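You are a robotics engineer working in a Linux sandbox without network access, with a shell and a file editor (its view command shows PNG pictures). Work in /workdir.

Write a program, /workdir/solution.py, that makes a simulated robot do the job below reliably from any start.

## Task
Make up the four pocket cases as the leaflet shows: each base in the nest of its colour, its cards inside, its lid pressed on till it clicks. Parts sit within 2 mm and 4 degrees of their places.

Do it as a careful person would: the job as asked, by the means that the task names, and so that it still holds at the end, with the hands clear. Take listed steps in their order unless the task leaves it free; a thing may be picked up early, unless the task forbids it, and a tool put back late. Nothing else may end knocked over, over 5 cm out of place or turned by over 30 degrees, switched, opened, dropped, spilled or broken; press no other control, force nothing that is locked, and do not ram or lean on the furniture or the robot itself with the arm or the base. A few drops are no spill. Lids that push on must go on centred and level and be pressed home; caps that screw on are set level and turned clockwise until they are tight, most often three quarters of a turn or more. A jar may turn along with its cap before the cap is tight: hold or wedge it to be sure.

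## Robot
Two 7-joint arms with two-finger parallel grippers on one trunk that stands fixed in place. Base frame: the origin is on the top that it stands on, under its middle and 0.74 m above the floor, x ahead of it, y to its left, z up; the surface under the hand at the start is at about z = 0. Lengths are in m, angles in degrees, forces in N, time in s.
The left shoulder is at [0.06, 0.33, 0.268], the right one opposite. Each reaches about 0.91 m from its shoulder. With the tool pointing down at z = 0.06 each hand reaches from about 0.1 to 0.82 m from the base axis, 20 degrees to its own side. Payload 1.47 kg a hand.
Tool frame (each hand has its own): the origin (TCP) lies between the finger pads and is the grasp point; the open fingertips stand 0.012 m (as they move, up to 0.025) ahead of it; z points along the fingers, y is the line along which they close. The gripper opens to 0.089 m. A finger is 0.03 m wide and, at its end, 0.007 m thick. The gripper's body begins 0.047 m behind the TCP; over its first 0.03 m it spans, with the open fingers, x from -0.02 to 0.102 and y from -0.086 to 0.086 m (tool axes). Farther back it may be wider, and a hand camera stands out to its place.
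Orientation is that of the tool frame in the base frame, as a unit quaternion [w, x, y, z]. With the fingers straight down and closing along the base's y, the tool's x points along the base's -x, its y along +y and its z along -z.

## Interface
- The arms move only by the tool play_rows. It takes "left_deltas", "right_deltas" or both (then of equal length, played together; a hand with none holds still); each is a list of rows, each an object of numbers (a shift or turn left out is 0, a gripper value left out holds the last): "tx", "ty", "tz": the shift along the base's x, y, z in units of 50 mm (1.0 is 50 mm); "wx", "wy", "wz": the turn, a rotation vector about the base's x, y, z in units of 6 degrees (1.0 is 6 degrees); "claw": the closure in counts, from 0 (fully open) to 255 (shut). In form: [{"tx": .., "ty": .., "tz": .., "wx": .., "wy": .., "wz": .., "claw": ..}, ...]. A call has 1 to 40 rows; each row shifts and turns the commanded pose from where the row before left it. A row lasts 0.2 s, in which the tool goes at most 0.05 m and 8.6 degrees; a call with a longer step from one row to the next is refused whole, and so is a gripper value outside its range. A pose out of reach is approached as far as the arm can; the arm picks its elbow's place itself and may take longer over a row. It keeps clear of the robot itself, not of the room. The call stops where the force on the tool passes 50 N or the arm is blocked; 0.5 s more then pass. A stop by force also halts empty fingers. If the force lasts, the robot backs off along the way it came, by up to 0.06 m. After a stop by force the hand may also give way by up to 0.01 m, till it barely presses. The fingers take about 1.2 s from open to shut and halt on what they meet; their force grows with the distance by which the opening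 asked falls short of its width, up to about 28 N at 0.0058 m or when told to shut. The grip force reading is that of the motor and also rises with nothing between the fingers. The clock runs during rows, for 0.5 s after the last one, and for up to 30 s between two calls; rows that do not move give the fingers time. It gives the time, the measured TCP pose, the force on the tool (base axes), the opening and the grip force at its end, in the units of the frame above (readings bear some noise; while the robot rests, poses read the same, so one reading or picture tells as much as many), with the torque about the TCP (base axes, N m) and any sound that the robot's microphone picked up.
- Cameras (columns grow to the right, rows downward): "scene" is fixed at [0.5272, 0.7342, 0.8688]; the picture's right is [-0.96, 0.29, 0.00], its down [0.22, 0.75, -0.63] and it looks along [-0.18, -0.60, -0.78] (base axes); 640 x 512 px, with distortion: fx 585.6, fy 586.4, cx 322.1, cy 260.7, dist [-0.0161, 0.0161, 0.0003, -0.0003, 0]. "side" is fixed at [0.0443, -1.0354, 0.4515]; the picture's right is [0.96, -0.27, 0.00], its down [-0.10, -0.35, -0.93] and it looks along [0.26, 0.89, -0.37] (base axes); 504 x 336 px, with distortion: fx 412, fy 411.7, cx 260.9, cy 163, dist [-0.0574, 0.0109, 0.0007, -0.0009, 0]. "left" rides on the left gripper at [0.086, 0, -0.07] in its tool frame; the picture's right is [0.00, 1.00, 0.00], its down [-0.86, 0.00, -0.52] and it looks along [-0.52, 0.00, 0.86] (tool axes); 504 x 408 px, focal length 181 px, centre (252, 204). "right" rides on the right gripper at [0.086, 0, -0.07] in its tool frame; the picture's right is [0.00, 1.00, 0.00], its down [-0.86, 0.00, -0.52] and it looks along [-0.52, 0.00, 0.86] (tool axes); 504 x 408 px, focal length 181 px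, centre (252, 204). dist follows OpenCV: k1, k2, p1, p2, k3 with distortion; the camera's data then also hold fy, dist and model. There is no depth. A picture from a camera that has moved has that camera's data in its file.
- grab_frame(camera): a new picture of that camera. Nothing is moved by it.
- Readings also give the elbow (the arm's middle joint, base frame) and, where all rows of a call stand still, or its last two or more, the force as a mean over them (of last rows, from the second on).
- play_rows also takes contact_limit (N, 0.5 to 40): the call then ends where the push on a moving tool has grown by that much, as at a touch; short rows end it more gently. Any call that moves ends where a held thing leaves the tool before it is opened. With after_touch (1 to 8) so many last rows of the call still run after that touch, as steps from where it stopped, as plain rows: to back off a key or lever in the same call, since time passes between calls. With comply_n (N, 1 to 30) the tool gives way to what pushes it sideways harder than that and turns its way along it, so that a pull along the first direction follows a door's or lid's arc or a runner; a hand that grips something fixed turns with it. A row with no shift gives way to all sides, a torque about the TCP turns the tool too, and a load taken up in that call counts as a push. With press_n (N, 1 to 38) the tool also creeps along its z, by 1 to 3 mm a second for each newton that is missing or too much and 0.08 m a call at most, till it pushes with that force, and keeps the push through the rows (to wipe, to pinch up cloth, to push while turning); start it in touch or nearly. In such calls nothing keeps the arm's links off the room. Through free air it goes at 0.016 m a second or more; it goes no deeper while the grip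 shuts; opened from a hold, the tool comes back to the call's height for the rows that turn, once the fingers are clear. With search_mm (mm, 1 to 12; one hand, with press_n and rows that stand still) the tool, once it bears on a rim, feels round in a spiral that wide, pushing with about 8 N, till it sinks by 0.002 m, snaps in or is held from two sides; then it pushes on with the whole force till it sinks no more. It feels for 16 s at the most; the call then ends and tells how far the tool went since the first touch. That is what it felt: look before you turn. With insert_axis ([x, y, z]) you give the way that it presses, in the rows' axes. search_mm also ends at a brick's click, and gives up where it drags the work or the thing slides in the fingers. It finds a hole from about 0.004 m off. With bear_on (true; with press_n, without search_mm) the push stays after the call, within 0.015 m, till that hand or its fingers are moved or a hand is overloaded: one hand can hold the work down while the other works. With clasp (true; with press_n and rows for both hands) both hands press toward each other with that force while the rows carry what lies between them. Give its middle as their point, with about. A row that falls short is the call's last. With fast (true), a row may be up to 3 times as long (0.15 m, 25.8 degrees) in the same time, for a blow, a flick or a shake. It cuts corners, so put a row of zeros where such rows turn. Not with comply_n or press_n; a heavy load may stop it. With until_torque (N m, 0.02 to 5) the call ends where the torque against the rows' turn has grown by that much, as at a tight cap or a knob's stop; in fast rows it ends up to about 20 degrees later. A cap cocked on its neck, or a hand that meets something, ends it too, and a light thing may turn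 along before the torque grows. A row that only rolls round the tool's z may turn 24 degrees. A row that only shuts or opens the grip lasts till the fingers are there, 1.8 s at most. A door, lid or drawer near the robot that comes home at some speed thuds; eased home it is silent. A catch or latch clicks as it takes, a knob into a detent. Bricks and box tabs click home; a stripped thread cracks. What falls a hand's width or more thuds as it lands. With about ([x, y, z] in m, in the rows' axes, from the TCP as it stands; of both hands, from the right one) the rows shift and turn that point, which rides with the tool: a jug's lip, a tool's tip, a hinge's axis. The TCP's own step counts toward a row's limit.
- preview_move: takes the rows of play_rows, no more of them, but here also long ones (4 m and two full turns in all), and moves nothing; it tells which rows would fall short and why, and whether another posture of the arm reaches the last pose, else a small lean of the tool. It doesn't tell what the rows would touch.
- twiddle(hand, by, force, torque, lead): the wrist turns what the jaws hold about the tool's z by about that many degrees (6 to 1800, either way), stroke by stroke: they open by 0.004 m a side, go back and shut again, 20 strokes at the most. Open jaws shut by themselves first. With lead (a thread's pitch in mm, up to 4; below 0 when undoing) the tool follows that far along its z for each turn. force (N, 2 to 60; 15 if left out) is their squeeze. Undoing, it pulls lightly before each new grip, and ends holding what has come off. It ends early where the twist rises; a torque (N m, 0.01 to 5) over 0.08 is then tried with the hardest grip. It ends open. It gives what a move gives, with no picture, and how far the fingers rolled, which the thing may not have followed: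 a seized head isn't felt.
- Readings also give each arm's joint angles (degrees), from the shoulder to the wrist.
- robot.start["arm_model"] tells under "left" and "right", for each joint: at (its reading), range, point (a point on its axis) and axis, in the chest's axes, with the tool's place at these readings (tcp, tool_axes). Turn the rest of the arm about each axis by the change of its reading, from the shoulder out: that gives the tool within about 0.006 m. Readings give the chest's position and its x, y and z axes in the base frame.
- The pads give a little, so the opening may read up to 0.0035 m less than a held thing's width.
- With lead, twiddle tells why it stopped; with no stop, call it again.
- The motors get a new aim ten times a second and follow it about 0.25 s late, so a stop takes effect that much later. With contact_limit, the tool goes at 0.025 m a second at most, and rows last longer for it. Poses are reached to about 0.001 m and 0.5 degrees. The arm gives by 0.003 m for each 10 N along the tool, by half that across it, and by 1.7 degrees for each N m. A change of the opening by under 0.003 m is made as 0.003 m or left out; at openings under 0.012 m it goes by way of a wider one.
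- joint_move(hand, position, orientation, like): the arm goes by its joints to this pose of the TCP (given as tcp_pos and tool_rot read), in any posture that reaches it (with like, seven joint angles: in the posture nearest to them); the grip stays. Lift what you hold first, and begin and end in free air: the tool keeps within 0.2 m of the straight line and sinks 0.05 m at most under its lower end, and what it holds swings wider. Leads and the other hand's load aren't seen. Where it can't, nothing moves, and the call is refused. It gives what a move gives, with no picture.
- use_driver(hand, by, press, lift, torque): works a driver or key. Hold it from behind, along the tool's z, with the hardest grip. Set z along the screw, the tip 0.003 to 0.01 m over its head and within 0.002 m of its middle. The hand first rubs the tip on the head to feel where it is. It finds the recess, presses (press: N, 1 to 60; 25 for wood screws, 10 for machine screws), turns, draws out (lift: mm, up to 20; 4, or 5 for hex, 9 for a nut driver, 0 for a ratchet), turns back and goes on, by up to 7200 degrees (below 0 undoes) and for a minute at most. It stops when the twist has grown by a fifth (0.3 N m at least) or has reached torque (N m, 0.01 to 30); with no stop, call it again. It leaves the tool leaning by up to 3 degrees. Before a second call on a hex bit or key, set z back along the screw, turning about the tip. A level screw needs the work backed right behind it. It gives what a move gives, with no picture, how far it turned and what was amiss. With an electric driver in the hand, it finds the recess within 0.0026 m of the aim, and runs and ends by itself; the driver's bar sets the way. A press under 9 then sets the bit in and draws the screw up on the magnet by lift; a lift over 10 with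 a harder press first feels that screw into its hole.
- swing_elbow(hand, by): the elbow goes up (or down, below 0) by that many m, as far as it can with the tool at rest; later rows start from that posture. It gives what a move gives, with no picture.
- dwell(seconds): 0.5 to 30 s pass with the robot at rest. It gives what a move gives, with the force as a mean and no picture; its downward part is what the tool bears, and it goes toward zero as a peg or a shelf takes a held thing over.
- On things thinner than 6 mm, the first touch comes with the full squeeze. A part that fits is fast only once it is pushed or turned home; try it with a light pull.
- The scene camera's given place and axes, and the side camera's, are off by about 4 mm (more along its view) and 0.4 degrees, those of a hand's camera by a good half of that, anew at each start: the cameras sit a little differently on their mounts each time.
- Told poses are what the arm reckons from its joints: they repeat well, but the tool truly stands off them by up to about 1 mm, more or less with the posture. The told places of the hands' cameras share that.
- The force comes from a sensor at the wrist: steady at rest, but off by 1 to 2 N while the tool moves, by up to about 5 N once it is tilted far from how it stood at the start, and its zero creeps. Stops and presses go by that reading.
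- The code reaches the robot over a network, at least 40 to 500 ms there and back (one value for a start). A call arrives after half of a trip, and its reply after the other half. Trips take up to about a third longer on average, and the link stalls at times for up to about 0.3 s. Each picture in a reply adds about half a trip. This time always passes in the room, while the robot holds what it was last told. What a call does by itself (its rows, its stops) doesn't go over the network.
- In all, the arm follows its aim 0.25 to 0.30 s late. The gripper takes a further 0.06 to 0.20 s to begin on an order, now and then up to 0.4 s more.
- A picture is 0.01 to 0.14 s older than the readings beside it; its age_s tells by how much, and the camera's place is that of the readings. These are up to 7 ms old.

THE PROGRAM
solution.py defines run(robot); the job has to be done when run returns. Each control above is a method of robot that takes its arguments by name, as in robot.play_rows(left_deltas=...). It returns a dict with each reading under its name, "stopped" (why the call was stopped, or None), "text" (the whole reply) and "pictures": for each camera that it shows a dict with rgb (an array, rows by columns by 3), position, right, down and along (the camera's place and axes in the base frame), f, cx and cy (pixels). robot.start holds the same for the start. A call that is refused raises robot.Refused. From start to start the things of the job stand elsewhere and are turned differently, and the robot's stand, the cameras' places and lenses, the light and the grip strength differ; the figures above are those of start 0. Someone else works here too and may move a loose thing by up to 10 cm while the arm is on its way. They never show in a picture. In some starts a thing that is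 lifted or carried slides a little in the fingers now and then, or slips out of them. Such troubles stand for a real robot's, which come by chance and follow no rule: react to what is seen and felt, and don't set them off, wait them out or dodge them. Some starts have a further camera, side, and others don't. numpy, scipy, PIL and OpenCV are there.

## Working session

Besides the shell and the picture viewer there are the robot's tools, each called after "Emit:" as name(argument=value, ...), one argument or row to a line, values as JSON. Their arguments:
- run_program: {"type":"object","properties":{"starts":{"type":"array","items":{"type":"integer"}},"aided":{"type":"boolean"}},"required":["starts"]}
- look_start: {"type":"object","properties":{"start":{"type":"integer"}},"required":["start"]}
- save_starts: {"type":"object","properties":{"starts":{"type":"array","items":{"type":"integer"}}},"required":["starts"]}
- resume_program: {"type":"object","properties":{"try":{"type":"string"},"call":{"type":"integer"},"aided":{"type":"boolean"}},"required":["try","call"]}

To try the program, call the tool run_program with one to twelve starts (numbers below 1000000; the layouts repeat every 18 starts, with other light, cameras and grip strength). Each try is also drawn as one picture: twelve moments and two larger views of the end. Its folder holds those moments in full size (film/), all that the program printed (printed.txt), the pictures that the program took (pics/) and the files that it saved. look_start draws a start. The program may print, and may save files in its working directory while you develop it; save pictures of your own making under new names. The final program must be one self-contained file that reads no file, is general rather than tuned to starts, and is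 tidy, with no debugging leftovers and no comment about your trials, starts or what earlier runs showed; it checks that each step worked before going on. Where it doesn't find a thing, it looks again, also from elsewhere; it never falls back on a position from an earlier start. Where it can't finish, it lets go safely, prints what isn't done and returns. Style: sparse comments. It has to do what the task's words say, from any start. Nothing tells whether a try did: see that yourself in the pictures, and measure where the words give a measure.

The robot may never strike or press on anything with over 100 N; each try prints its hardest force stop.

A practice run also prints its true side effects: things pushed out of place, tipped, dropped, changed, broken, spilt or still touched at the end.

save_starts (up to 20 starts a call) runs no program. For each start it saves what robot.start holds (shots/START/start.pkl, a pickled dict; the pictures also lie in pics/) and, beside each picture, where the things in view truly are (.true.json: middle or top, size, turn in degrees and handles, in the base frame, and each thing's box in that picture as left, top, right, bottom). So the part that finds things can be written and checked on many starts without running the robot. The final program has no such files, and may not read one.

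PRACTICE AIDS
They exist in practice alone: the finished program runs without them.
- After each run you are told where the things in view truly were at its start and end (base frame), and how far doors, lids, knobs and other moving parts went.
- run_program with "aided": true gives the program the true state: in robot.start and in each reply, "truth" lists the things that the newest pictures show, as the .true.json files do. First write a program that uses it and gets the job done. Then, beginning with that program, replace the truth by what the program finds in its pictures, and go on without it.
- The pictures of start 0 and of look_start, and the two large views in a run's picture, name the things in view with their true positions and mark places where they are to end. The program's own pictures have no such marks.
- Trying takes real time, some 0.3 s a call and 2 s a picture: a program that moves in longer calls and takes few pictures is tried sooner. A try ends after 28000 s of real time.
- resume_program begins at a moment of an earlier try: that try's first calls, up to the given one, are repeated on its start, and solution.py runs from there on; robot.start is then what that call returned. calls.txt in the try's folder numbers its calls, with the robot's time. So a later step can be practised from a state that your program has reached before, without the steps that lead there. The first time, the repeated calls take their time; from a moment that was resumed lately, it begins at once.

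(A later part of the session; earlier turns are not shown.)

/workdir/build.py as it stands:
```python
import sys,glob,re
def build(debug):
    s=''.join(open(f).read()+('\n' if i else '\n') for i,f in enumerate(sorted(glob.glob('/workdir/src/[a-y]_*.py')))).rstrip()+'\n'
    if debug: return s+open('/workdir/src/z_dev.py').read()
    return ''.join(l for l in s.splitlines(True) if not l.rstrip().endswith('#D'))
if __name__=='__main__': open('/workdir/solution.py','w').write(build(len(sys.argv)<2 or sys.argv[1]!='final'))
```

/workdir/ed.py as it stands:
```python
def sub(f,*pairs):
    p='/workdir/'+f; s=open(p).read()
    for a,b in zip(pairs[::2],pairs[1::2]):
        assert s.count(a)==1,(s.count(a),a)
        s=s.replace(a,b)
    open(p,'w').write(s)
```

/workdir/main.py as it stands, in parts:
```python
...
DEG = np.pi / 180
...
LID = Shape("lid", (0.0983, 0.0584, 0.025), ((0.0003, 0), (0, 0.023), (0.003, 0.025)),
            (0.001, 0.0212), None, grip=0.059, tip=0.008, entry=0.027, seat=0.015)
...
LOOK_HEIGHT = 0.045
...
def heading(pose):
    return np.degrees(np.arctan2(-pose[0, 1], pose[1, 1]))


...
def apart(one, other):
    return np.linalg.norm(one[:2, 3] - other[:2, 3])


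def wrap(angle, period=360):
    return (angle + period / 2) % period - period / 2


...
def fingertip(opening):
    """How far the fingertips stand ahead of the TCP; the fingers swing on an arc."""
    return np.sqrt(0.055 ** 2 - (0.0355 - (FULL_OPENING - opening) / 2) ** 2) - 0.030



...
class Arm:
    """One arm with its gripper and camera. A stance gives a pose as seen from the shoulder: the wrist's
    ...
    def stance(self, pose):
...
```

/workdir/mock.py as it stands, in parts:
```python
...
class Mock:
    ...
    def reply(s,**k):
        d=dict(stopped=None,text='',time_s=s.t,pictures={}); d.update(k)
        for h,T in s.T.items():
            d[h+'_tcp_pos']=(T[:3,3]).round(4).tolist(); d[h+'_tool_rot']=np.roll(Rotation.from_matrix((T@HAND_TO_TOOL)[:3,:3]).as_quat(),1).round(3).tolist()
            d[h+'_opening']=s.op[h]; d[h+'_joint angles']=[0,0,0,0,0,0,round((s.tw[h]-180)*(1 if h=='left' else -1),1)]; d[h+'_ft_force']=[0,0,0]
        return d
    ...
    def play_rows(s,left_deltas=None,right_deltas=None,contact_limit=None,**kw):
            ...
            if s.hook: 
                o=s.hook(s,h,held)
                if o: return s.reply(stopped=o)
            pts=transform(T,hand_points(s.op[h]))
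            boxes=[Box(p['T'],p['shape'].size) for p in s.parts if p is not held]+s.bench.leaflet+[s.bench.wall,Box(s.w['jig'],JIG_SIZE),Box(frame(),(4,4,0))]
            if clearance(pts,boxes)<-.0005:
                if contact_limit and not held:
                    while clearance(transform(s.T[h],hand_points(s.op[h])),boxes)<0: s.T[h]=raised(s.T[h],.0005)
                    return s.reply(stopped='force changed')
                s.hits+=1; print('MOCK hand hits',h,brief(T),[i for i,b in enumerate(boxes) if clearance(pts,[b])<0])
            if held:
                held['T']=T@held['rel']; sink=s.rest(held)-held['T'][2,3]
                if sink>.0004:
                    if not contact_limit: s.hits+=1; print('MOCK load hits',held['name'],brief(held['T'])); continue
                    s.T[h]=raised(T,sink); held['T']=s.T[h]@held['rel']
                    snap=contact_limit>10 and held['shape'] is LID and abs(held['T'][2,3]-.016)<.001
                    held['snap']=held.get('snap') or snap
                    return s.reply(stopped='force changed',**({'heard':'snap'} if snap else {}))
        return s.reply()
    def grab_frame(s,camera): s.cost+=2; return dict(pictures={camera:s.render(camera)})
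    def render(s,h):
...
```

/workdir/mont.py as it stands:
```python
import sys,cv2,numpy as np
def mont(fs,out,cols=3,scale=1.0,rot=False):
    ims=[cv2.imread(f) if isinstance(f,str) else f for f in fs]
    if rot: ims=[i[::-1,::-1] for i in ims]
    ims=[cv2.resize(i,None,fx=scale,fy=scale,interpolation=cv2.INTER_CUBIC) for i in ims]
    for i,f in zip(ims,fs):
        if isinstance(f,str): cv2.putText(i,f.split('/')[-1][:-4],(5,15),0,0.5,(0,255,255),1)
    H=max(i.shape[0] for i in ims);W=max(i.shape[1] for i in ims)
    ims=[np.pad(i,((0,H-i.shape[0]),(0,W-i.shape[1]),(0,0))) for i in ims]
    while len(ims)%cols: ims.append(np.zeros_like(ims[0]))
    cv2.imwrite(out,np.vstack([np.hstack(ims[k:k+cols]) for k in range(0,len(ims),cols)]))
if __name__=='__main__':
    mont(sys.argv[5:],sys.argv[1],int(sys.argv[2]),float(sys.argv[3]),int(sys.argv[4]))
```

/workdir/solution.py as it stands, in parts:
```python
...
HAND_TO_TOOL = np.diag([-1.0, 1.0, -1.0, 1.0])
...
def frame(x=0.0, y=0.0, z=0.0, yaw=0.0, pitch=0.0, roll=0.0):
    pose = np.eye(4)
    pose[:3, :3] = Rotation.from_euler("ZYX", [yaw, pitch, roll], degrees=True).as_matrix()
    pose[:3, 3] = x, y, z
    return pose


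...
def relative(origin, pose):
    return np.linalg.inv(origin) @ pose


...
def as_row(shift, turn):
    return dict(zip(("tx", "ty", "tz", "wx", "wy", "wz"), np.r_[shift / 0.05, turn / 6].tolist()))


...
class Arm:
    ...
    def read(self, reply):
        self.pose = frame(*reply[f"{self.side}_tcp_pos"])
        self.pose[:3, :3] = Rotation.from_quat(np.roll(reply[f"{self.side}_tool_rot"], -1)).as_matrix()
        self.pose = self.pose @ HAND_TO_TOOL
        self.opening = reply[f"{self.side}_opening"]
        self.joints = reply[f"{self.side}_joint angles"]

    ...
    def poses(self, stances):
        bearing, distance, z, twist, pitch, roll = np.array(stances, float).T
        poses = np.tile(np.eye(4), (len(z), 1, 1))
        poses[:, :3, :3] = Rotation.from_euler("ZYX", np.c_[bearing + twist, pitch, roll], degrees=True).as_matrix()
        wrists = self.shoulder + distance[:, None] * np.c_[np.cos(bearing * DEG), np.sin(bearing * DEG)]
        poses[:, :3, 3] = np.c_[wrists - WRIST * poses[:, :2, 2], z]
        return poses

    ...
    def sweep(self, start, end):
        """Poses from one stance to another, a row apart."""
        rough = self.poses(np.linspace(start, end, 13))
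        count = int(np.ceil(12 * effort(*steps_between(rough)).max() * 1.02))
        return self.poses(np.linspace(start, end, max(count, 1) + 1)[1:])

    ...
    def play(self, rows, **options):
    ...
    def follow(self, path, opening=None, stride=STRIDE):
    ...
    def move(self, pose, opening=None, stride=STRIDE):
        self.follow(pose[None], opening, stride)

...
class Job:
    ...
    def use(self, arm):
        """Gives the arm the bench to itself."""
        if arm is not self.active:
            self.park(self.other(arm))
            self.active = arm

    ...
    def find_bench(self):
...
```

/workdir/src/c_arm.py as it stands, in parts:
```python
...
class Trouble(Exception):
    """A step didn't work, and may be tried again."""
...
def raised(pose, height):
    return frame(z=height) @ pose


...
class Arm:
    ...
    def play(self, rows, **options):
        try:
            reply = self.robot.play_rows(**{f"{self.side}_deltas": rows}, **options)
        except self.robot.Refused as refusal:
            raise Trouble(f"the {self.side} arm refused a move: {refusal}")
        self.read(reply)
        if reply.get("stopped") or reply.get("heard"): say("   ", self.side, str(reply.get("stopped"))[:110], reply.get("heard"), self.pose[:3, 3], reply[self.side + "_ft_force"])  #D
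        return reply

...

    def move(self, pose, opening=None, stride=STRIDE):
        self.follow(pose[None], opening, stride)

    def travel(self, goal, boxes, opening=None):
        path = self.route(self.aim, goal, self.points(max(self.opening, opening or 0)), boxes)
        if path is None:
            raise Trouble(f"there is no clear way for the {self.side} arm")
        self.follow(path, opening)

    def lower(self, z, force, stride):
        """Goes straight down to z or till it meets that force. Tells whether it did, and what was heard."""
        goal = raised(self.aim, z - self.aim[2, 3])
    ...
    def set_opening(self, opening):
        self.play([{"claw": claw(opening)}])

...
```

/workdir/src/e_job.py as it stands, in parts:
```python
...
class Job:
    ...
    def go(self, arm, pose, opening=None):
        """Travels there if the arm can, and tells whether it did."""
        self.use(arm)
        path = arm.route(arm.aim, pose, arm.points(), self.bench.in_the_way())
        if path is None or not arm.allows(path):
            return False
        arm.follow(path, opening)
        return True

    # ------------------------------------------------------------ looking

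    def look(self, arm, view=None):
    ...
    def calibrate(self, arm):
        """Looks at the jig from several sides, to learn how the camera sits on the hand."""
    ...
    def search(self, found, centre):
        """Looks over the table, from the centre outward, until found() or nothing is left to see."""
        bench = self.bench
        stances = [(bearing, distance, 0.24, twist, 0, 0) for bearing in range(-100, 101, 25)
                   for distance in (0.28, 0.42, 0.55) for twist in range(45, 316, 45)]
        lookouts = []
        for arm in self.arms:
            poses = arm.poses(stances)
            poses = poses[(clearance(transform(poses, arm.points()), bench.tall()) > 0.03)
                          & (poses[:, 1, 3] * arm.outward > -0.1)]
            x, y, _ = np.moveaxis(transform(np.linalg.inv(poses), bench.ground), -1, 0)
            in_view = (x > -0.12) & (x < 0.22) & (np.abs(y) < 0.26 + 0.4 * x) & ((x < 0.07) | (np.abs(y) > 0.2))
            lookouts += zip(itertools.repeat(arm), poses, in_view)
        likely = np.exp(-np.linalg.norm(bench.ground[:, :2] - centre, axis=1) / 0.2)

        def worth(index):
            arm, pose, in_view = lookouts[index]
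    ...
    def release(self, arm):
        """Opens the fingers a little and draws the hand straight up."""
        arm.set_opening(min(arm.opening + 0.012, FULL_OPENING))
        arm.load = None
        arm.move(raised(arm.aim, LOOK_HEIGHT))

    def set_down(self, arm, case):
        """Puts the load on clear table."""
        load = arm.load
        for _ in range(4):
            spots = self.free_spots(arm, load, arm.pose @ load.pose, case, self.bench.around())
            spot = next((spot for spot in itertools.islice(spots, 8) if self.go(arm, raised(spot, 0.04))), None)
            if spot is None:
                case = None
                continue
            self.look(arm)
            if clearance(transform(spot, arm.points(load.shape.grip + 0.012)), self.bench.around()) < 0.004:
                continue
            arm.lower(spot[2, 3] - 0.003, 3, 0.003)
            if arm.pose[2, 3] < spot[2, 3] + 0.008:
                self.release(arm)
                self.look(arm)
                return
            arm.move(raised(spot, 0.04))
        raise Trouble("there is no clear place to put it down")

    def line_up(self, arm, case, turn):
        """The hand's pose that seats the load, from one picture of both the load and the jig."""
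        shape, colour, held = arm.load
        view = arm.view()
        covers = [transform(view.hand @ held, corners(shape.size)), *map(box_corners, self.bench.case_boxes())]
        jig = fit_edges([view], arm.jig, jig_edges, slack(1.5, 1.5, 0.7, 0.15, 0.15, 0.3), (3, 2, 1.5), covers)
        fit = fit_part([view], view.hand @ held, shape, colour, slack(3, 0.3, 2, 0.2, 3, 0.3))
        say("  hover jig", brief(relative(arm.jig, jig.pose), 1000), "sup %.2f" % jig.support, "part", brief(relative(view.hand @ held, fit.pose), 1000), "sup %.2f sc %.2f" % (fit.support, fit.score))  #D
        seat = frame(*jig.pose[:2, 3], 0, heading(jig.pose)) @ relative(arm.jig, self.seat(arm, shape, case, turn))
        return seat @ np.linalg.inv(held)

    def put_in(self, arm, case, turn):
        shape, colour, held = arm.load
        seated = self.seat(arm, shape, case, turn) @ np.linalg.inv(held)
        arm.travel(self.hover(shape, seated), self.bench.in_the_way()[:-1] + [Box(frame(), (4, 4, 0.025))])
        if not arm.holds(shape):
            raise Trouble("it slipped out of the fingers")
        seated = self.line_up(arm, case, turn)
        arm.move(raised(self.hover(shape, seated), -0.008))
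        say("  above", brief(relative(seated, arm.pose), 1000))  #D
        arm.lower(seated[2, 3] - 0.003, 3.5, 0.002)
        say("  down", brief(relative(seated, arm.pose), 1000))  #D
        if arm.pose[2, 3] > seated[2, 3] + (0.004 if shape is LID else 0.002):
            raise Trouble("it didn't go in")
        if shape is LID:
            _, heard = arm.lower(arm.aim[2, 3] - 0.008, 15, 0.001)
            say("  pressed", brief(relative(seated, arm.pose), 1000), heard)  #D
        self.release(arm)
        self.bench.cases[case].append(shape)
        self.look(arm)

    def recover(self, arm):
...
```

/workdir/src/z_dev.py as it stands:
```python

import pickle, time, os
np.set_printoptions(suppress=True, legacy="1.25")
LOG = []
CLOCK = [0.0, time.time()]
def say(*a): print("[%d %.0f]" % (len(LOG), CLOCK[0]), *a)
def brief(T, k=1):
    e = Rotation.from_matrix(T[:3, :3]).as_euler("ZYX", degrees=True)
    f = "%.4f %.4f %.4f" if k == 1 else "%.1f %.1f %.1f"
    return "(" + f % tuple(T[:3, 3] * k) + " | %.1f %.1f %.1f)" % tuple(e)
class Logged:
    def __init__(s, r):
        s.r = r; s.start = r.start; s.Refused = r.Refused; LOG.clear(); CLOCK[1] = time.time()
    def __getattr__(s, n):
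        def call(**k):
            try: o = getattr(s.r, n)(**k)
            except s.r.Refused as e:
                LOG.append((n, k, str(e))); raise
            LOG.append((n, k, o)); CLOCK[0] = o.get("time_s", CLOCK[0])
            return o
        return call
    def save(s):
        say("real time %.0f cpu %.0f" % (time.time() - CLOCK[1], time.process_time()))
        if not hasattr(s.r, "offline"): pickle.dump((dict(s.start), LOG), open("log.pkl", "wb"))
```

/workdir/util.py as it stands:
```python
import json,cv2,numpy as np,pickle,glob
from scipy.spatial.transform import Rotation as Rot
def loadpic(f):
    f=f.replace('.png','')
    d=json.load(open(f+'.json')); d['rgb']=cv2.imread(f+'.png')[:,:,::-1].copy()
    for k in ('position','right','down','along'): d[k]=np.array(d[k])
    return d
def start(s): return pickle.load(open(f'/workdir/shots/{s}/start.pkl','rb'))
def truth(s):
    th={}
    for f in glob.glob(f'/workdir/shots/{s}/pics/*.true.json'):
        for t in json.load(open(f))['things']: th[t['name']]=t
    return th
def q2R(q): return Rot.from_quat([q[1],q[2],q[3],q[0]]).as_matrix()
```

View /workdir/runs/010_start6/film.png

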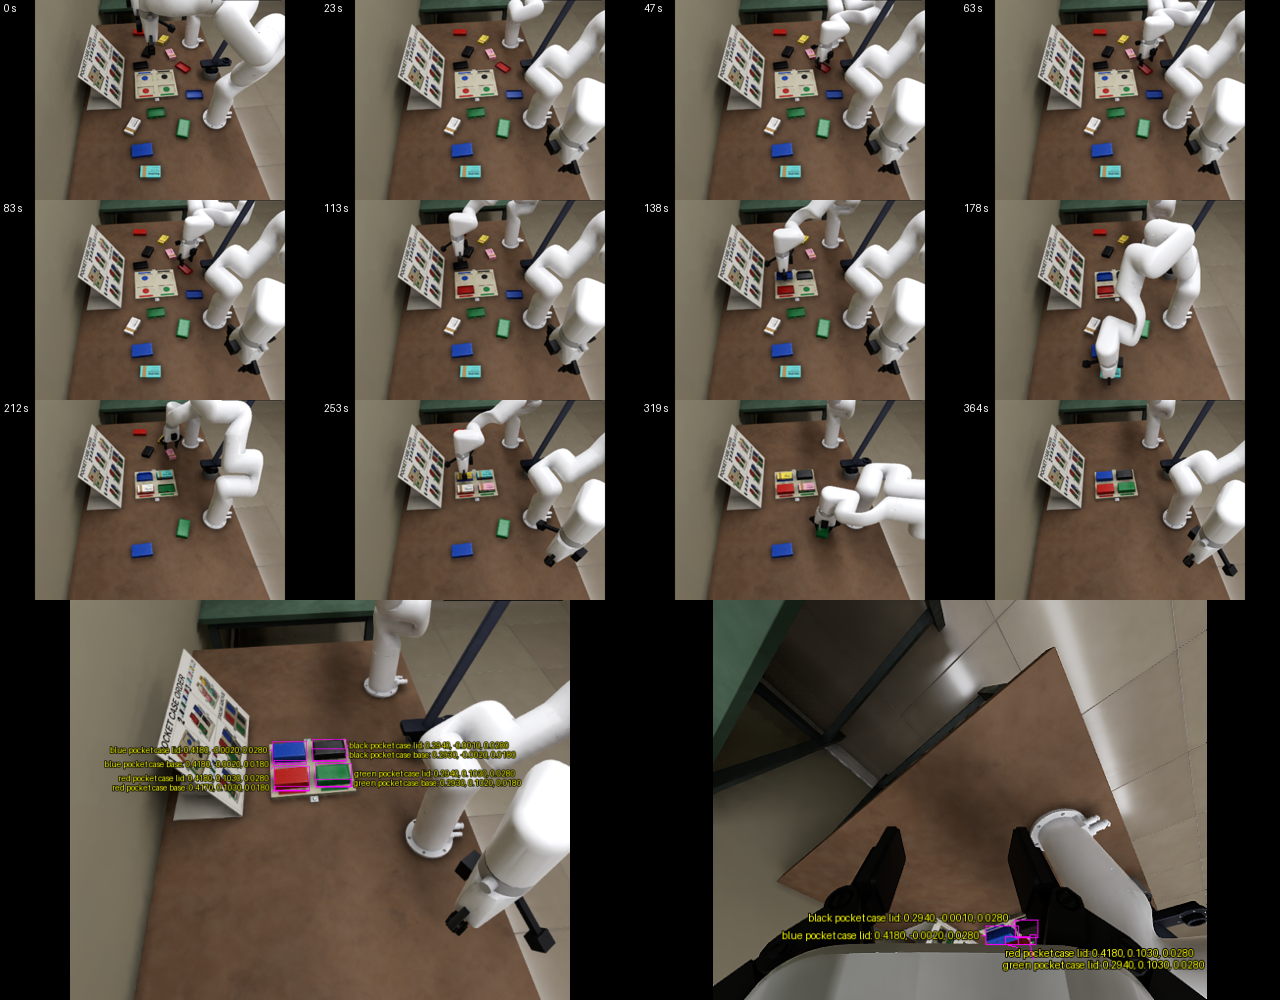

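```bash
cd /workdir; grep -c snap runs/010_start6/printed.txt; grep pressed runs/010_start6/printed.txt; cat > lg.py <<'E'
from dev import *
def load(n):
    d=glob.glob(f'/workdir/runs/{int(n):03d}_*')[0]; return pickle.load(open(d+'/log.pkl','rb'))
def side(k): return k.get('camera') or k.get('hand') or ('left' if 'left_deltas' in k else 'right')
class _R: 
    def __init__(s,st): s.start=st
E
python3 - <<'E'
from lg import *
st,L=load(10)
for i,(n,k,o) in enumerate(L,1):
    if n=='play_rows' and len(k[side(k)+'_deltas'])>5 and not k.get('contact_limit') and i<215:
        h=side(k); a=Arm(_R(o),h); s=a.stance(a.pose); e=np.array(o[h+'_elbow']); b=s[0]*DEG
        print(i,h[0],len(k[h+'_deltas']),s[:5].round(2),np.round(o[h+'_joint angles']).astype(int),'lat %.2f z %.2f'%((e[:2]-a.shoulder)@(-np.sin(b),np.cos(b)),e[2]))
print(L[250][2]['text'][:1500]); print(L[250][1])
E
```

```text
0
[235 278]   pressed (-0.8 -0.5 1.0 | -0.0 -0.1 0.0) 
[251 302]   pressed (-0.9 -0.8 0.2 | 0.1 0.0 0.2) 
[268 330]   pressed (0.5 -0.5 0.9 | 0.1 -0.1 -0.1) 
[284 356]   pressed (-0.6 0.8 0.9 | 0.0 0.1 0.2) Traceback (most recent call last):
  File "<stdin>", line 2, in <module>
  File "/workdir/lg.py", line 3, in load
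    d=glob.glob(f'/workdir/runs/{int(n):03d}_*')[0]; return pickle.load(open(d+'/log.pkl','rb'))
                                                                        ~~~~^^^^^^^^^^^^^^^^^^^
FileNotFoundError: [Errno 2] No such file or directory: '/workdir/runs/010_start6/log.pkl'
```

```bash
cd /workdir; ls runs/010_start6 runs/010_start6/pics | head -20; grep -n -i "snap\|heard" runs/*/printed.txt | cut -c1-260 | head; sed -n '248,254p' runs/010_start6/calls.txt | cut -c1-300; grep -n -i "heard\|snap" runs/010_start6/calls.txt | head; grep -n "contact_limit" runs/005*/solution.py runs/006*/solution.py | cut -c1-250
```

```text
runs/010_start6:
calls.txt
film
film.png
pics
printed.txt
solution.py

runs/010_start6/pics:
000_left.json
000_left.png
000_right.json
000_right.png
000_scene.json
000_scene.png
000_side.json
000_side.png
005_left.json
005_left.png
009_left.json
runs/006_start12/printed.txt:58:down [0.2946, 0.2016, 0.0438] [0.3, 0.4, -0.4] None [0.01, -0.05, 0.02] 0.0592 27.9 stopped in row 3 (left hand): the force on the tool changed by as much as was asked; the commanded pose now lies on the row's line, as far along
248 294.8 s grab_frame
249 296.1 s play_rows
250 299.8 s play_rows
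251 302.2 s play_rows
252 303.4 s play_rows
253 304.5 s play_rows
254 304.6 s grab_frame
runs/006_start12/solution.py:38:    rows('table',[{'tz':-0.1}]*5,contact_limit=3); rows('still',[{}]*2)
runs/006_start12/solution.py:40:    rows('jig',[{'tz':-0.1}]*5,contact_limit=3); rows('still',[{}]*2)
runs/006_start12/solution.py:54:            rows('down',[{'tz':-0.1}]*6,contact_limit=4+4*k); rows('still',[{}]*2); b.grab(h)
```

```bash
cd /workdir; sed -n '52,68p' runs/006_start12/printed.txt | sed -e 's/the force on the tool changed.*as the tool got/FORCE/' | cut -c1-250; sed -n 50,62p runs/006_start12/solution.py | cut -c1-220; grep -n "middle\|lid" runs/006_start12/printed.txt | tail -3 | cut -c1-300
```

```text
move left [0.2938 0.2022 0.065 ] err mm [-0.5  0.6 -0.1] ang [ 0.11  0.11 -0.06] None [] t 92.4 F [-0.2, -0.1, 0.1] op 0.0592 27.3 J [43.8, -22.3, -18.3, 168.9, -12.8, 33.1, -142.9] rt 1.6
move left [0.2938 0.2022 0.065 ] err mm [ 0.5 -1.1  0. ] ang [ 0.23 -0.   -0.06] None [] t 93.7 F [-0.2, 0.0, 0.1] op 0.0592 27.1 J [44.0, -21.9, -18.3, 168.6, -12.6, 33.0, -142.9] rt 1.5
down [0.295, 0.2013, 0.045] [0.3, 0.1, 1.6] None [0.02, -0.04, 0.0] 0.0592 27.5 stopped in row 6 (left hand): FORCE 96.0 {}
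still [0.2947, 0.2013, 0.0451] [0.3, -0.2, 1.4] [0.46, -0.2, 1.4] [0.01, -0.07, 0.01] 0.0592 27.0 None 97.3 {}
down [0.2948, 0.2012, 0.0451] [0.2, -0.5, 1.1] None [0.02, -0.05, -0.01] 0.0592 27.9 stopped in row 2 (left hand): FORCE 98.9 {}
still [0.2948, 0.2012, 0.0451] [-0.2, -0.1, 0.8] [-0.05, -0.17, 0.98] [0.03, -0.02, 0.0] 0.0592 27.8 None 100.1 {}
down [0.2946, 0.2016, 0.0438] [0.3, 0.4, -0.4] None [0.01, -0.05, 0.02] 0.0592 27.9 stopped in row 3 (left hand): FORCE 101.7 {'heard': 'snap'}
still [0.2946, 0.2016, 0.0443] [0.4, 0.0, -1.2] [0.49, 0.0, -1.29] [0.01, -0.01, 0.01] 0.0592 26.8 None 102.9 {}
press [0.2968, 0.201, 0.0384] [-6.4, 6.4, 27.5] [-6.43, 5.58, 24.77] [0.13, 0.06, 0.1] 0.0592 27.7 None 106.2 {}
time_s: 106.2
left_tcp_pos: [0.2968, 0.201, 0.0384]
left_tool_rot: [0.002, 0.002, 1.0, 0.001]
left_ft_force: [-6.4, 6.4, 27.5]
left_mean force: [-6.43, 5.58, 24.77]
left_moment: [0.13, 0.06, 0.1]
left_opening: 0.0592
left_grasp_force: 27.7
        b.move(h,[*N,zg+.055],down(-.4)); b.grab(h)
        z0=zg+{'base':.018,'pack':.031,'lid':.036}[name]
        settle([*N,z0],down(-.4)); b.grab(h)
        for k in range(3):
            rows('down',[{'tz':-0.1}]*6,contact_limit=4+4*k); rows('still',[{}]*2); b.grab(h)
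            if name!='lid': break
        if name=='lid':
            rows('press',[{}]*10,press_n=30); print(b.last['text']); b.grab(h)
        rows('open',[{'claw':claw(.072)}]); 
        b.move(h,[*N,.09]); b.grab(h); print([t for t in b.g['truth'] if np.hypot(t['centre'][0]-N[0],t['centre'][1]-N[1])<.03])
45:[{'name': 'green pocket case lid', 'centre': [0.362, 0.629, 0.013], 'size': [0.059, 0.099, 0.025], 'yaw': 101.0, 'tilt': 0, 'foot_top_z': [0.0, 0.025]}]
85:[{'name': 'white card pack', 'centre': [0.294, 0.202, 0.025], 'size': [0.05, 0.09, 0.022], 'yaw': 90.0, 'tilt': 0, 'foot_top_z': [0.014, 0.036]}, {'name': 'green pocket case base', 'centre': [0.293, 0.202, 0.018], 'size': [0.059, 0.099, 0.017], 'yaw': 90.0, 'tilt': 0, 'foot_top_z': [0.01, 0.027]}
```

```bash
cd /workdir; python3 - <<'E'
from ed import sub
sub('src/z_dev.py','if not hasattr(s.r, "offline")','if type(s.r).__name__ not in ("Mock", "Replay")')
E
cat > exp.py <<'E'
import sys
from build import build
open('/workdir/solution.py','w').write(build(True)+'\n'+open(sys.argv[1]).read())
E
cat > x1.py <<'E'
def run(robot):
    robot=Logged(robot); job=Job(robot); job.find_bench(); a=job.arms[1]; job.use(a)
    def show(tag,o=None):
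        o=LOG[-1][2]; a.read(o); s=a.stance(a.pose); e=np.array(o[a.side+'_elbow']); b=s[0]*DEG
        say(tag,s[[0,1,3]].round(2),np.round(a.joints).astype(int),'lat %.2f z %.2f'%((e[:2]-a.shoulder)@(-np.sin(b),np.cos(b)),e[2]),'rt %.0f'%(time.time()-CLOCK[1]))
    def to(b,r,tw,z=.12,tag=''):
        try: a.follow(a.sweep(a.stance(a.aim),np.array([b,r,z,tw,0,0]))); show(tag or 'rows')
        except Trouble as t: show('FAIL')
    def reset():
        s=a.stance(a.aim); T=a.aim@HAND_TO_TOOL
        robot.joint_move(hand=a.side,position=T[:3,3].tolist(),orientation=np.roll(Rotation.from_matrix(T[:3,:3]).as_quat(),1).tolist(),like=[s[0],-15,0,135,0,60,180-s[3]]); show('jm')
    def swing():
        try: robot.swing_elbow(hand=a.side,by=.3); show('swing'); print(LOG[-1][2]['text'].splitlines()[-1][:150],LOG[-1][2]['stopped'],brief(relative(a.aim,a.pose),1000))
        except robot.Refused as e: print(e)
    show('start'); to(45,.42,295,.16); swing(); reset()
    to(45,.42,180); to(45,.42,65); swing(); reset()
    for sg in (1,-1):
        a.play([as_row(np.zeros(3),np.array([0,0,23.*sg]))]*10); a.aim=a.pose; show('roll')
    reset(); to(65,.27,65); to(65,.27,260); swing(); reset(); to(0,.3,260); to(-70,.3,260); to(0,.3,260); to(50,.3,260); swing(); reset()
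    to(50,.55,100,.08); to(0,.2,260,.08); swing(); reset(); to(50,.55,100,.08); to(0,.3,260,.08); to(50,.55,100,.08); swing()
    for b,r,tw in ((-60,.3,300),(50,.5,100)):
        T=a.poses([(b,r,.1,tw,0,0)])[0]; a.aim=T; reset()
    a.move(a.aim@frame(z=-.01)); show('after'); print(brief(relative(a.aim,a.pose),1000))
E
python3 exp.py x1.py
```

```text
(no output)
```

Emit:
run_program(
  starts=[6],
)

```text
start 6: the program crashed; ended at 60 s after 25 calls; force stops 0; side effects: none; picture: runs/011_start6/film.png
truly, at the start (base frame, m): red pocket case base middle [0.162, -0.076, 0.009], turned -141.0 degrees; white card pack middle [0.499, 0.336, 0.011], turned -29.0 degrees; blue pocket case base middle [0.134, 0.158, 0.009], turned 86.0 degrees; yellow card pack middle [0.259, -0.377, 0.011], turned -34.0 degrees; green pocket case base middle [0.369, 0.262, 0.009], turned -88.0 degrees; pink card pack middle [0.226, -0.21, 0.011], turned 12.0 degrees; black pocket case base middle [0.439, -0.123, 0.009], turned 95.0 degrees; teal card pack middle [0.423, 0.577, 0.011], turned -96.0 degrees; red pocket case lid middle [0.428, -0.489, 0.013], turned -97.0 degrees; blue pocket case lid middle [0.456, 0.473, 0.013], turned -88.0 degrees; green pocket case lid middle [0.239, 0.376, 0.013], turned 162.0 degrees; black pocket case lid middle [0.382, -0.252, 0.013], turned 155.0 degrees; leaflet middle [0.65, -0.005, 0.133], turned -92.0 degrees
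truly, at the end (base frame, m): red pocket case base middle [0.162, -0.076, 0.009], turned -141.0 degrees; white card pack middle [0.499, 0.336, 0.011], turned -29.0 degrees; blue pocket case base middle [0.134, 0.158, 0.009], turned 86.0 degrees; yellow card pack middle [0.259, -0.377, 0.011], turned -34.0 degrees; green pocket case base middle [0.369, 0.262, 0.009], turned -88.0 degrees; pink card pack middle [0.226, -0.21, 0.011], turned 12.0 degrees; black pocket case base middle [0.439, -0.123, 0.009], turned 95.0 degrees; teal card pack middle [0.423, 0.577, 0.011], turned -96.0 degrees; red pocket case lid middle [0.428, -0.489, 0.013], turned -97.0 degrees; blue pocket case lid middle [0.456, 0.473, 0.013], turned -88.0 degrees; green pocket case lid middle [0.239, 0.376, 0.013], turned 162.0 degrees; black pocket case lid middle [0.382, -0.252, 0.013], turned 155.0 degrees
t 23
[14 36] swing [ 64.94   0.27 259.9 ] [ 77 -32 -13 165  -9  47 -73] lat -0.03 z 0.54 rt 24
chest axes: [[1.0, 0.0, 0.0], [0.0, 1.0, 0.0], [0.0, 0.0, 1.0]] None (-0.1 -0.2 -0.5 | -0.1 0.0 -0.0)
[15 37] jm [ 64.85   0.27 259.98] [ 75 -32 -12 165  -8  47 -74] lat -0.03 z 0.54 rt 24
[16 40] rows [ -0.05   0.3  260.07] [ 32 -28 -34 159 -21  47 -64] lat -0.08 z 0.55 rt 26
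[17 42] rows [-70.2    0.3  259.96] [-18 -38 -54 157 -38  54 -50] lat -0.15 z 0.52 rt 27
[18 45] rows [ -0.06   0.3  260.08] [ 32 -28 -34 159 -21  47 -64] lat -0.08 z 0.55 rt 29
[19 47] rows [ 50.03   0.3  260.02] [ 66 -25 -16 159 -10  45 -72] lat -0.04 z 0.56 rt 30
[20 48] swing [ 49.91   0.3  260.03] [ 66 -25 -17 160 -10  45 -73] lat -0.04 z 0.56 rt 30
chest axes: [[1.0, 0.0, 0.0], [0.0, 1.0, 0.0], [0.0, 0.0, 1.0]] None (0.1 -0.1 -0.2 | -0.1 0.1 -0.1)
[21 49] jm [ 49.91   0.3  260.03] [ 66 -25 -17 160 -10  45 -73] lat -0.04 z 0.56 rt 31
[22 54] rows [ 50.08   0.55 100.01] [ 66  27 -18 108  11  47  73] lat 0.03 z 0.51 rt 34
[23 58] rows [  0.36   0.2  259.41] [ 24 -52 -36 179 -35  53 -56] lat -0.11 z 0.48 rt 36
[24 60] swing [  0.31   0.2  259.46] [  0 -47   0 180   0  46 -80] lat 0.00 z 0.51 rt 37
chest axes: [[1.0, 0.0, 0.0], [0.0, 1.0, 0.0], [0.0, 0.0, 1.0]] None (0.1 0.3 0.5 | -0.2 -0.2 0.0)
Traceback (most recent call last):
  File "solution.py", line 1286, in run
    to(50,.55,100,.08); to(0,.2,260,.08); swing(); reset(); to(50,.55,100,.08); to(0,.3,260,.08); to(50,.55,100,.08); swing()
                                                   ~~~~~^^
  File "solution.py", line 1277, in reset
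    robot.joint_move(hand=a.side,position=T[:3,3].tolist(),orientation=np.roll(Rotation.from_matrix(T[:3,:3]).as_quat(),1).tolist(),like=[s[0],-15,0,135,0,60,180-s[3]]); show('jm')
    ~~~~~~~~~~~~~~~~^^^^^^^^^^^^^^^^^^^^^^^^^^^^^^^^^^^^^^^^^^^^^^^^^^^^^^^^^^^^^^^^^^^^^^^^^^^^^^^^^^^^^^^^^^^^^^^^^^^^^^^^^^^^^^^^^^^^^^^^^^^^^^^^^^^^^^^^^^^^^^^^^^^^
  File "solution.py", line 1257, in call
    try: o = getattr(s.r, n)(**k)
             ~~~~~~~~~~~~~~~^^^^^
Refused: it found no way there; nothing moved
```

```bash
cd /workdir; grep -v "^chest" runs/011_start6/printed.txt | head -14 | cut -c1-150; wc -l src/*
```

```text
[1 7] start [ 21.65   0.39 338.47] [  81  -28  -49  123  -22   78 -139] lat -0.11 z 0.54 rt 6
[2 9] rows [ 44.87   0.42 295.09] [  89   -6  -44  134   -5   51 -111] lat -0.02 z 0.56 rt 8
[3 10] swing [ 44.81   0.42 295.15] [  89   -6  -44  134   -5   51 -111] lat -0.02 z 0.56 rt 8
[4 11] jm [ 45.07   0.42 295.  ] [  47   -4   -2  134    0   50 -115] lat -0.00 z 0.56 rt 9
[5 15] rows [ 44.89   0.42 180.14] [ 43   0   2 136   0  44   0] lat 0.00 z 0.56 rt 11
[6 19] rows [44.89  0.42 65.06] [ 41   0   4 137   0  44 115] lat 0.00 z 0.56 rt 13
[7 20] swing [44.89  0.42 65.06] [ 41   0   4 137   0  44 115] lat 0.00 z 0.56 rt 14
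[8 21] jm [44.89  0.42 65.06] [ 41   0   4 137   0  44 115] lat 0.00 z 0.56 rt 14
[9 24] roll [ 45.04   0.42 295.26] [  38    0    7  137    0   44 -115] lat 0.00 z 0.56 rt 16
[10 26] roll [44.98  0.42 64.81] [ 35   0  10 136   0  44 115] lat 0.00 z 0.56 rt 18
[11 27] jm [44.97  0.42 64.98] [ 35   0  10 136   0  44 115] lat 0.00 z 0.56 rt 19
[12 29] rows [64.9   0.27 65.3 ] [ 50 -33  17 165  12  48 106] lat 0.05 z 0.54 rt 20
[13 35] rows [ 64.82   0.27 260.02] [ 87 -34 -24 164 -18  48 -66] lat -0.07 z 0.54 rt 23
[14 36] swing [ 64.94   0.27 259.9 ] [ 77 -32 -13 165  -9  47 -73] lat -0.03 z 0.54 rt 24
  121 src/a_head.py
  382 src/b_vision.py
  208 src/c_arm.py
  129 src/d_bench.py
  397 src/e_job.py
   24 src/z_dev.py
 1261 total
```

```bash
cd /workdir; python3 - <<'E'
from ed import sub
sub('src/c_arm.py','''    def move(self, pose''','''    def straighten(self):
        """Brings the elbow back over the line from shoulder to wrist, as it drifts aside in long moves."""
        try:
            if abs(self.joints[2]) > 22:
                self.read(self.robot.swing_elbow(hand=self.side, by=0.3))
            if abs(self.joints[2]) > 22:
                bearing, _, _, twist, _, _ = self.stance(self.aim)
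                like = np.array(self.joints) * (0, 1, 0, 1, 0, 1, 0)
                like[[0, 6]] = -self.outward * bearing, self.outward * (twist - 180)
                turn = Rotation.from_matrix((self.aim @ HAND_TO_TOOL)[:3, :3]).as_quat()
                self.read(self.robot.joint_move(hand=self.side, position=self.aim[:3, 3].tolist(),
                                                orientation=np.roll(turn, 1).tolist(), like=like.tolist()))
        except self.robot.Refused:
            pass

    def move(self, pose''',
'''            raise Trouble(f"there is no clear way for the {self.side} arm")
        self.follow(path, opening)
''','''            raise Trouble(f"there is no clear way for the {self.side} arm")
        self.follow(path, opening)
        if not self.load:
            self.straighten()
''',
'''str(reply.get("stopped"))[:110]''','''str(reply.get("stopped")).replace(": the force on the tool changed by as much as was asked; the commanded pose now lies on the row's line, as far along as the tool got", " F")[:200]''')
sub('src/e_job.py','''        arm.follow(path, opening)
        return True''','''        arm.follow(path, opening)
        if not arm.load:
            arm.straighten()
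        return True''',
'''        arm.move(raised(arm.aim, LOOK_HEIGHT))

    def set_down''','''        arm.move(raised(arm.aim, LOOK_HEIGHT))
        arm.straighten()

    def set_down''',
'''        if shape is LID:
            _, heard = arm.lower(arm.aim[2, 3] - 0.008, 15, 0.001)
            say("  pressed", brief(relative(seated, arm.pose), 1000), heard)  #D
        self.release(arm)
        self.bench.cases[case].append(shape)
        self.look(arm)
''','''        self.release(arm)
        self.bench.cases[case].append(shape)
        self.look(arm)
        if shape is LID:
            self.press(arm, seated @ held)

    def press(self, arm, lid):
        """Presses on the lid's top with the shut fingers, and tells whether it clicked."""
        yaw = heading(lid) + 180 * (abs(wrap(heading(lid) - heading(arm.aim))) > 90)
        top = frame(*lid[:2, 3], LID.seat + LID.size[2] + fingertip(0), yaw)
        arm.set_opening(0)
        arm.move(raised(top, 0.006))
        _, heard = arm.lower(top[2, 3] - 0.016, 32, 0.002)
        say("  pressed", brief(relative(top, arm.pose), 1000), heard)  #D
        arm.move(raised(top, 0.025))
''',
'''        for arm in self.arms:
            self.calibrate(arm)''','''        for arm in self.arms:
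            arm.straighten()
            self.calibrate(arm)''')
sub('mock.py','''    def grab_frame(s''','''    def swing_elbow(s,hand,by): return s.reply()
    def grab_frame(s''',
'''                    return s.reply(stopped='force changed')
''','''                    lid=next((p for p in s.parts if p['shape'] is LID and apart(p['T'],T)<.03 and abs(p['T'][2,3]-.016)<.001 and not p.get('snap')),None)
                    if lid and contact_limit>20: lid['snap']=True; return s.reply(stopped='force changed',heard='snap')
                    return s.reply(stopped='force changed')
''')
E
export OMP_NUM_THREADS=1; python3 mock.py 4 6; python3 build.py
```

```text
layout 4 bad [] hits 0 calls 224 est 348s robot 260s cpu 24s looks 0 relocs 0
layout 6 bad [] hits 0 calls 220 est 339s robot 243s cpu 24s looks 0 relocs 0
```

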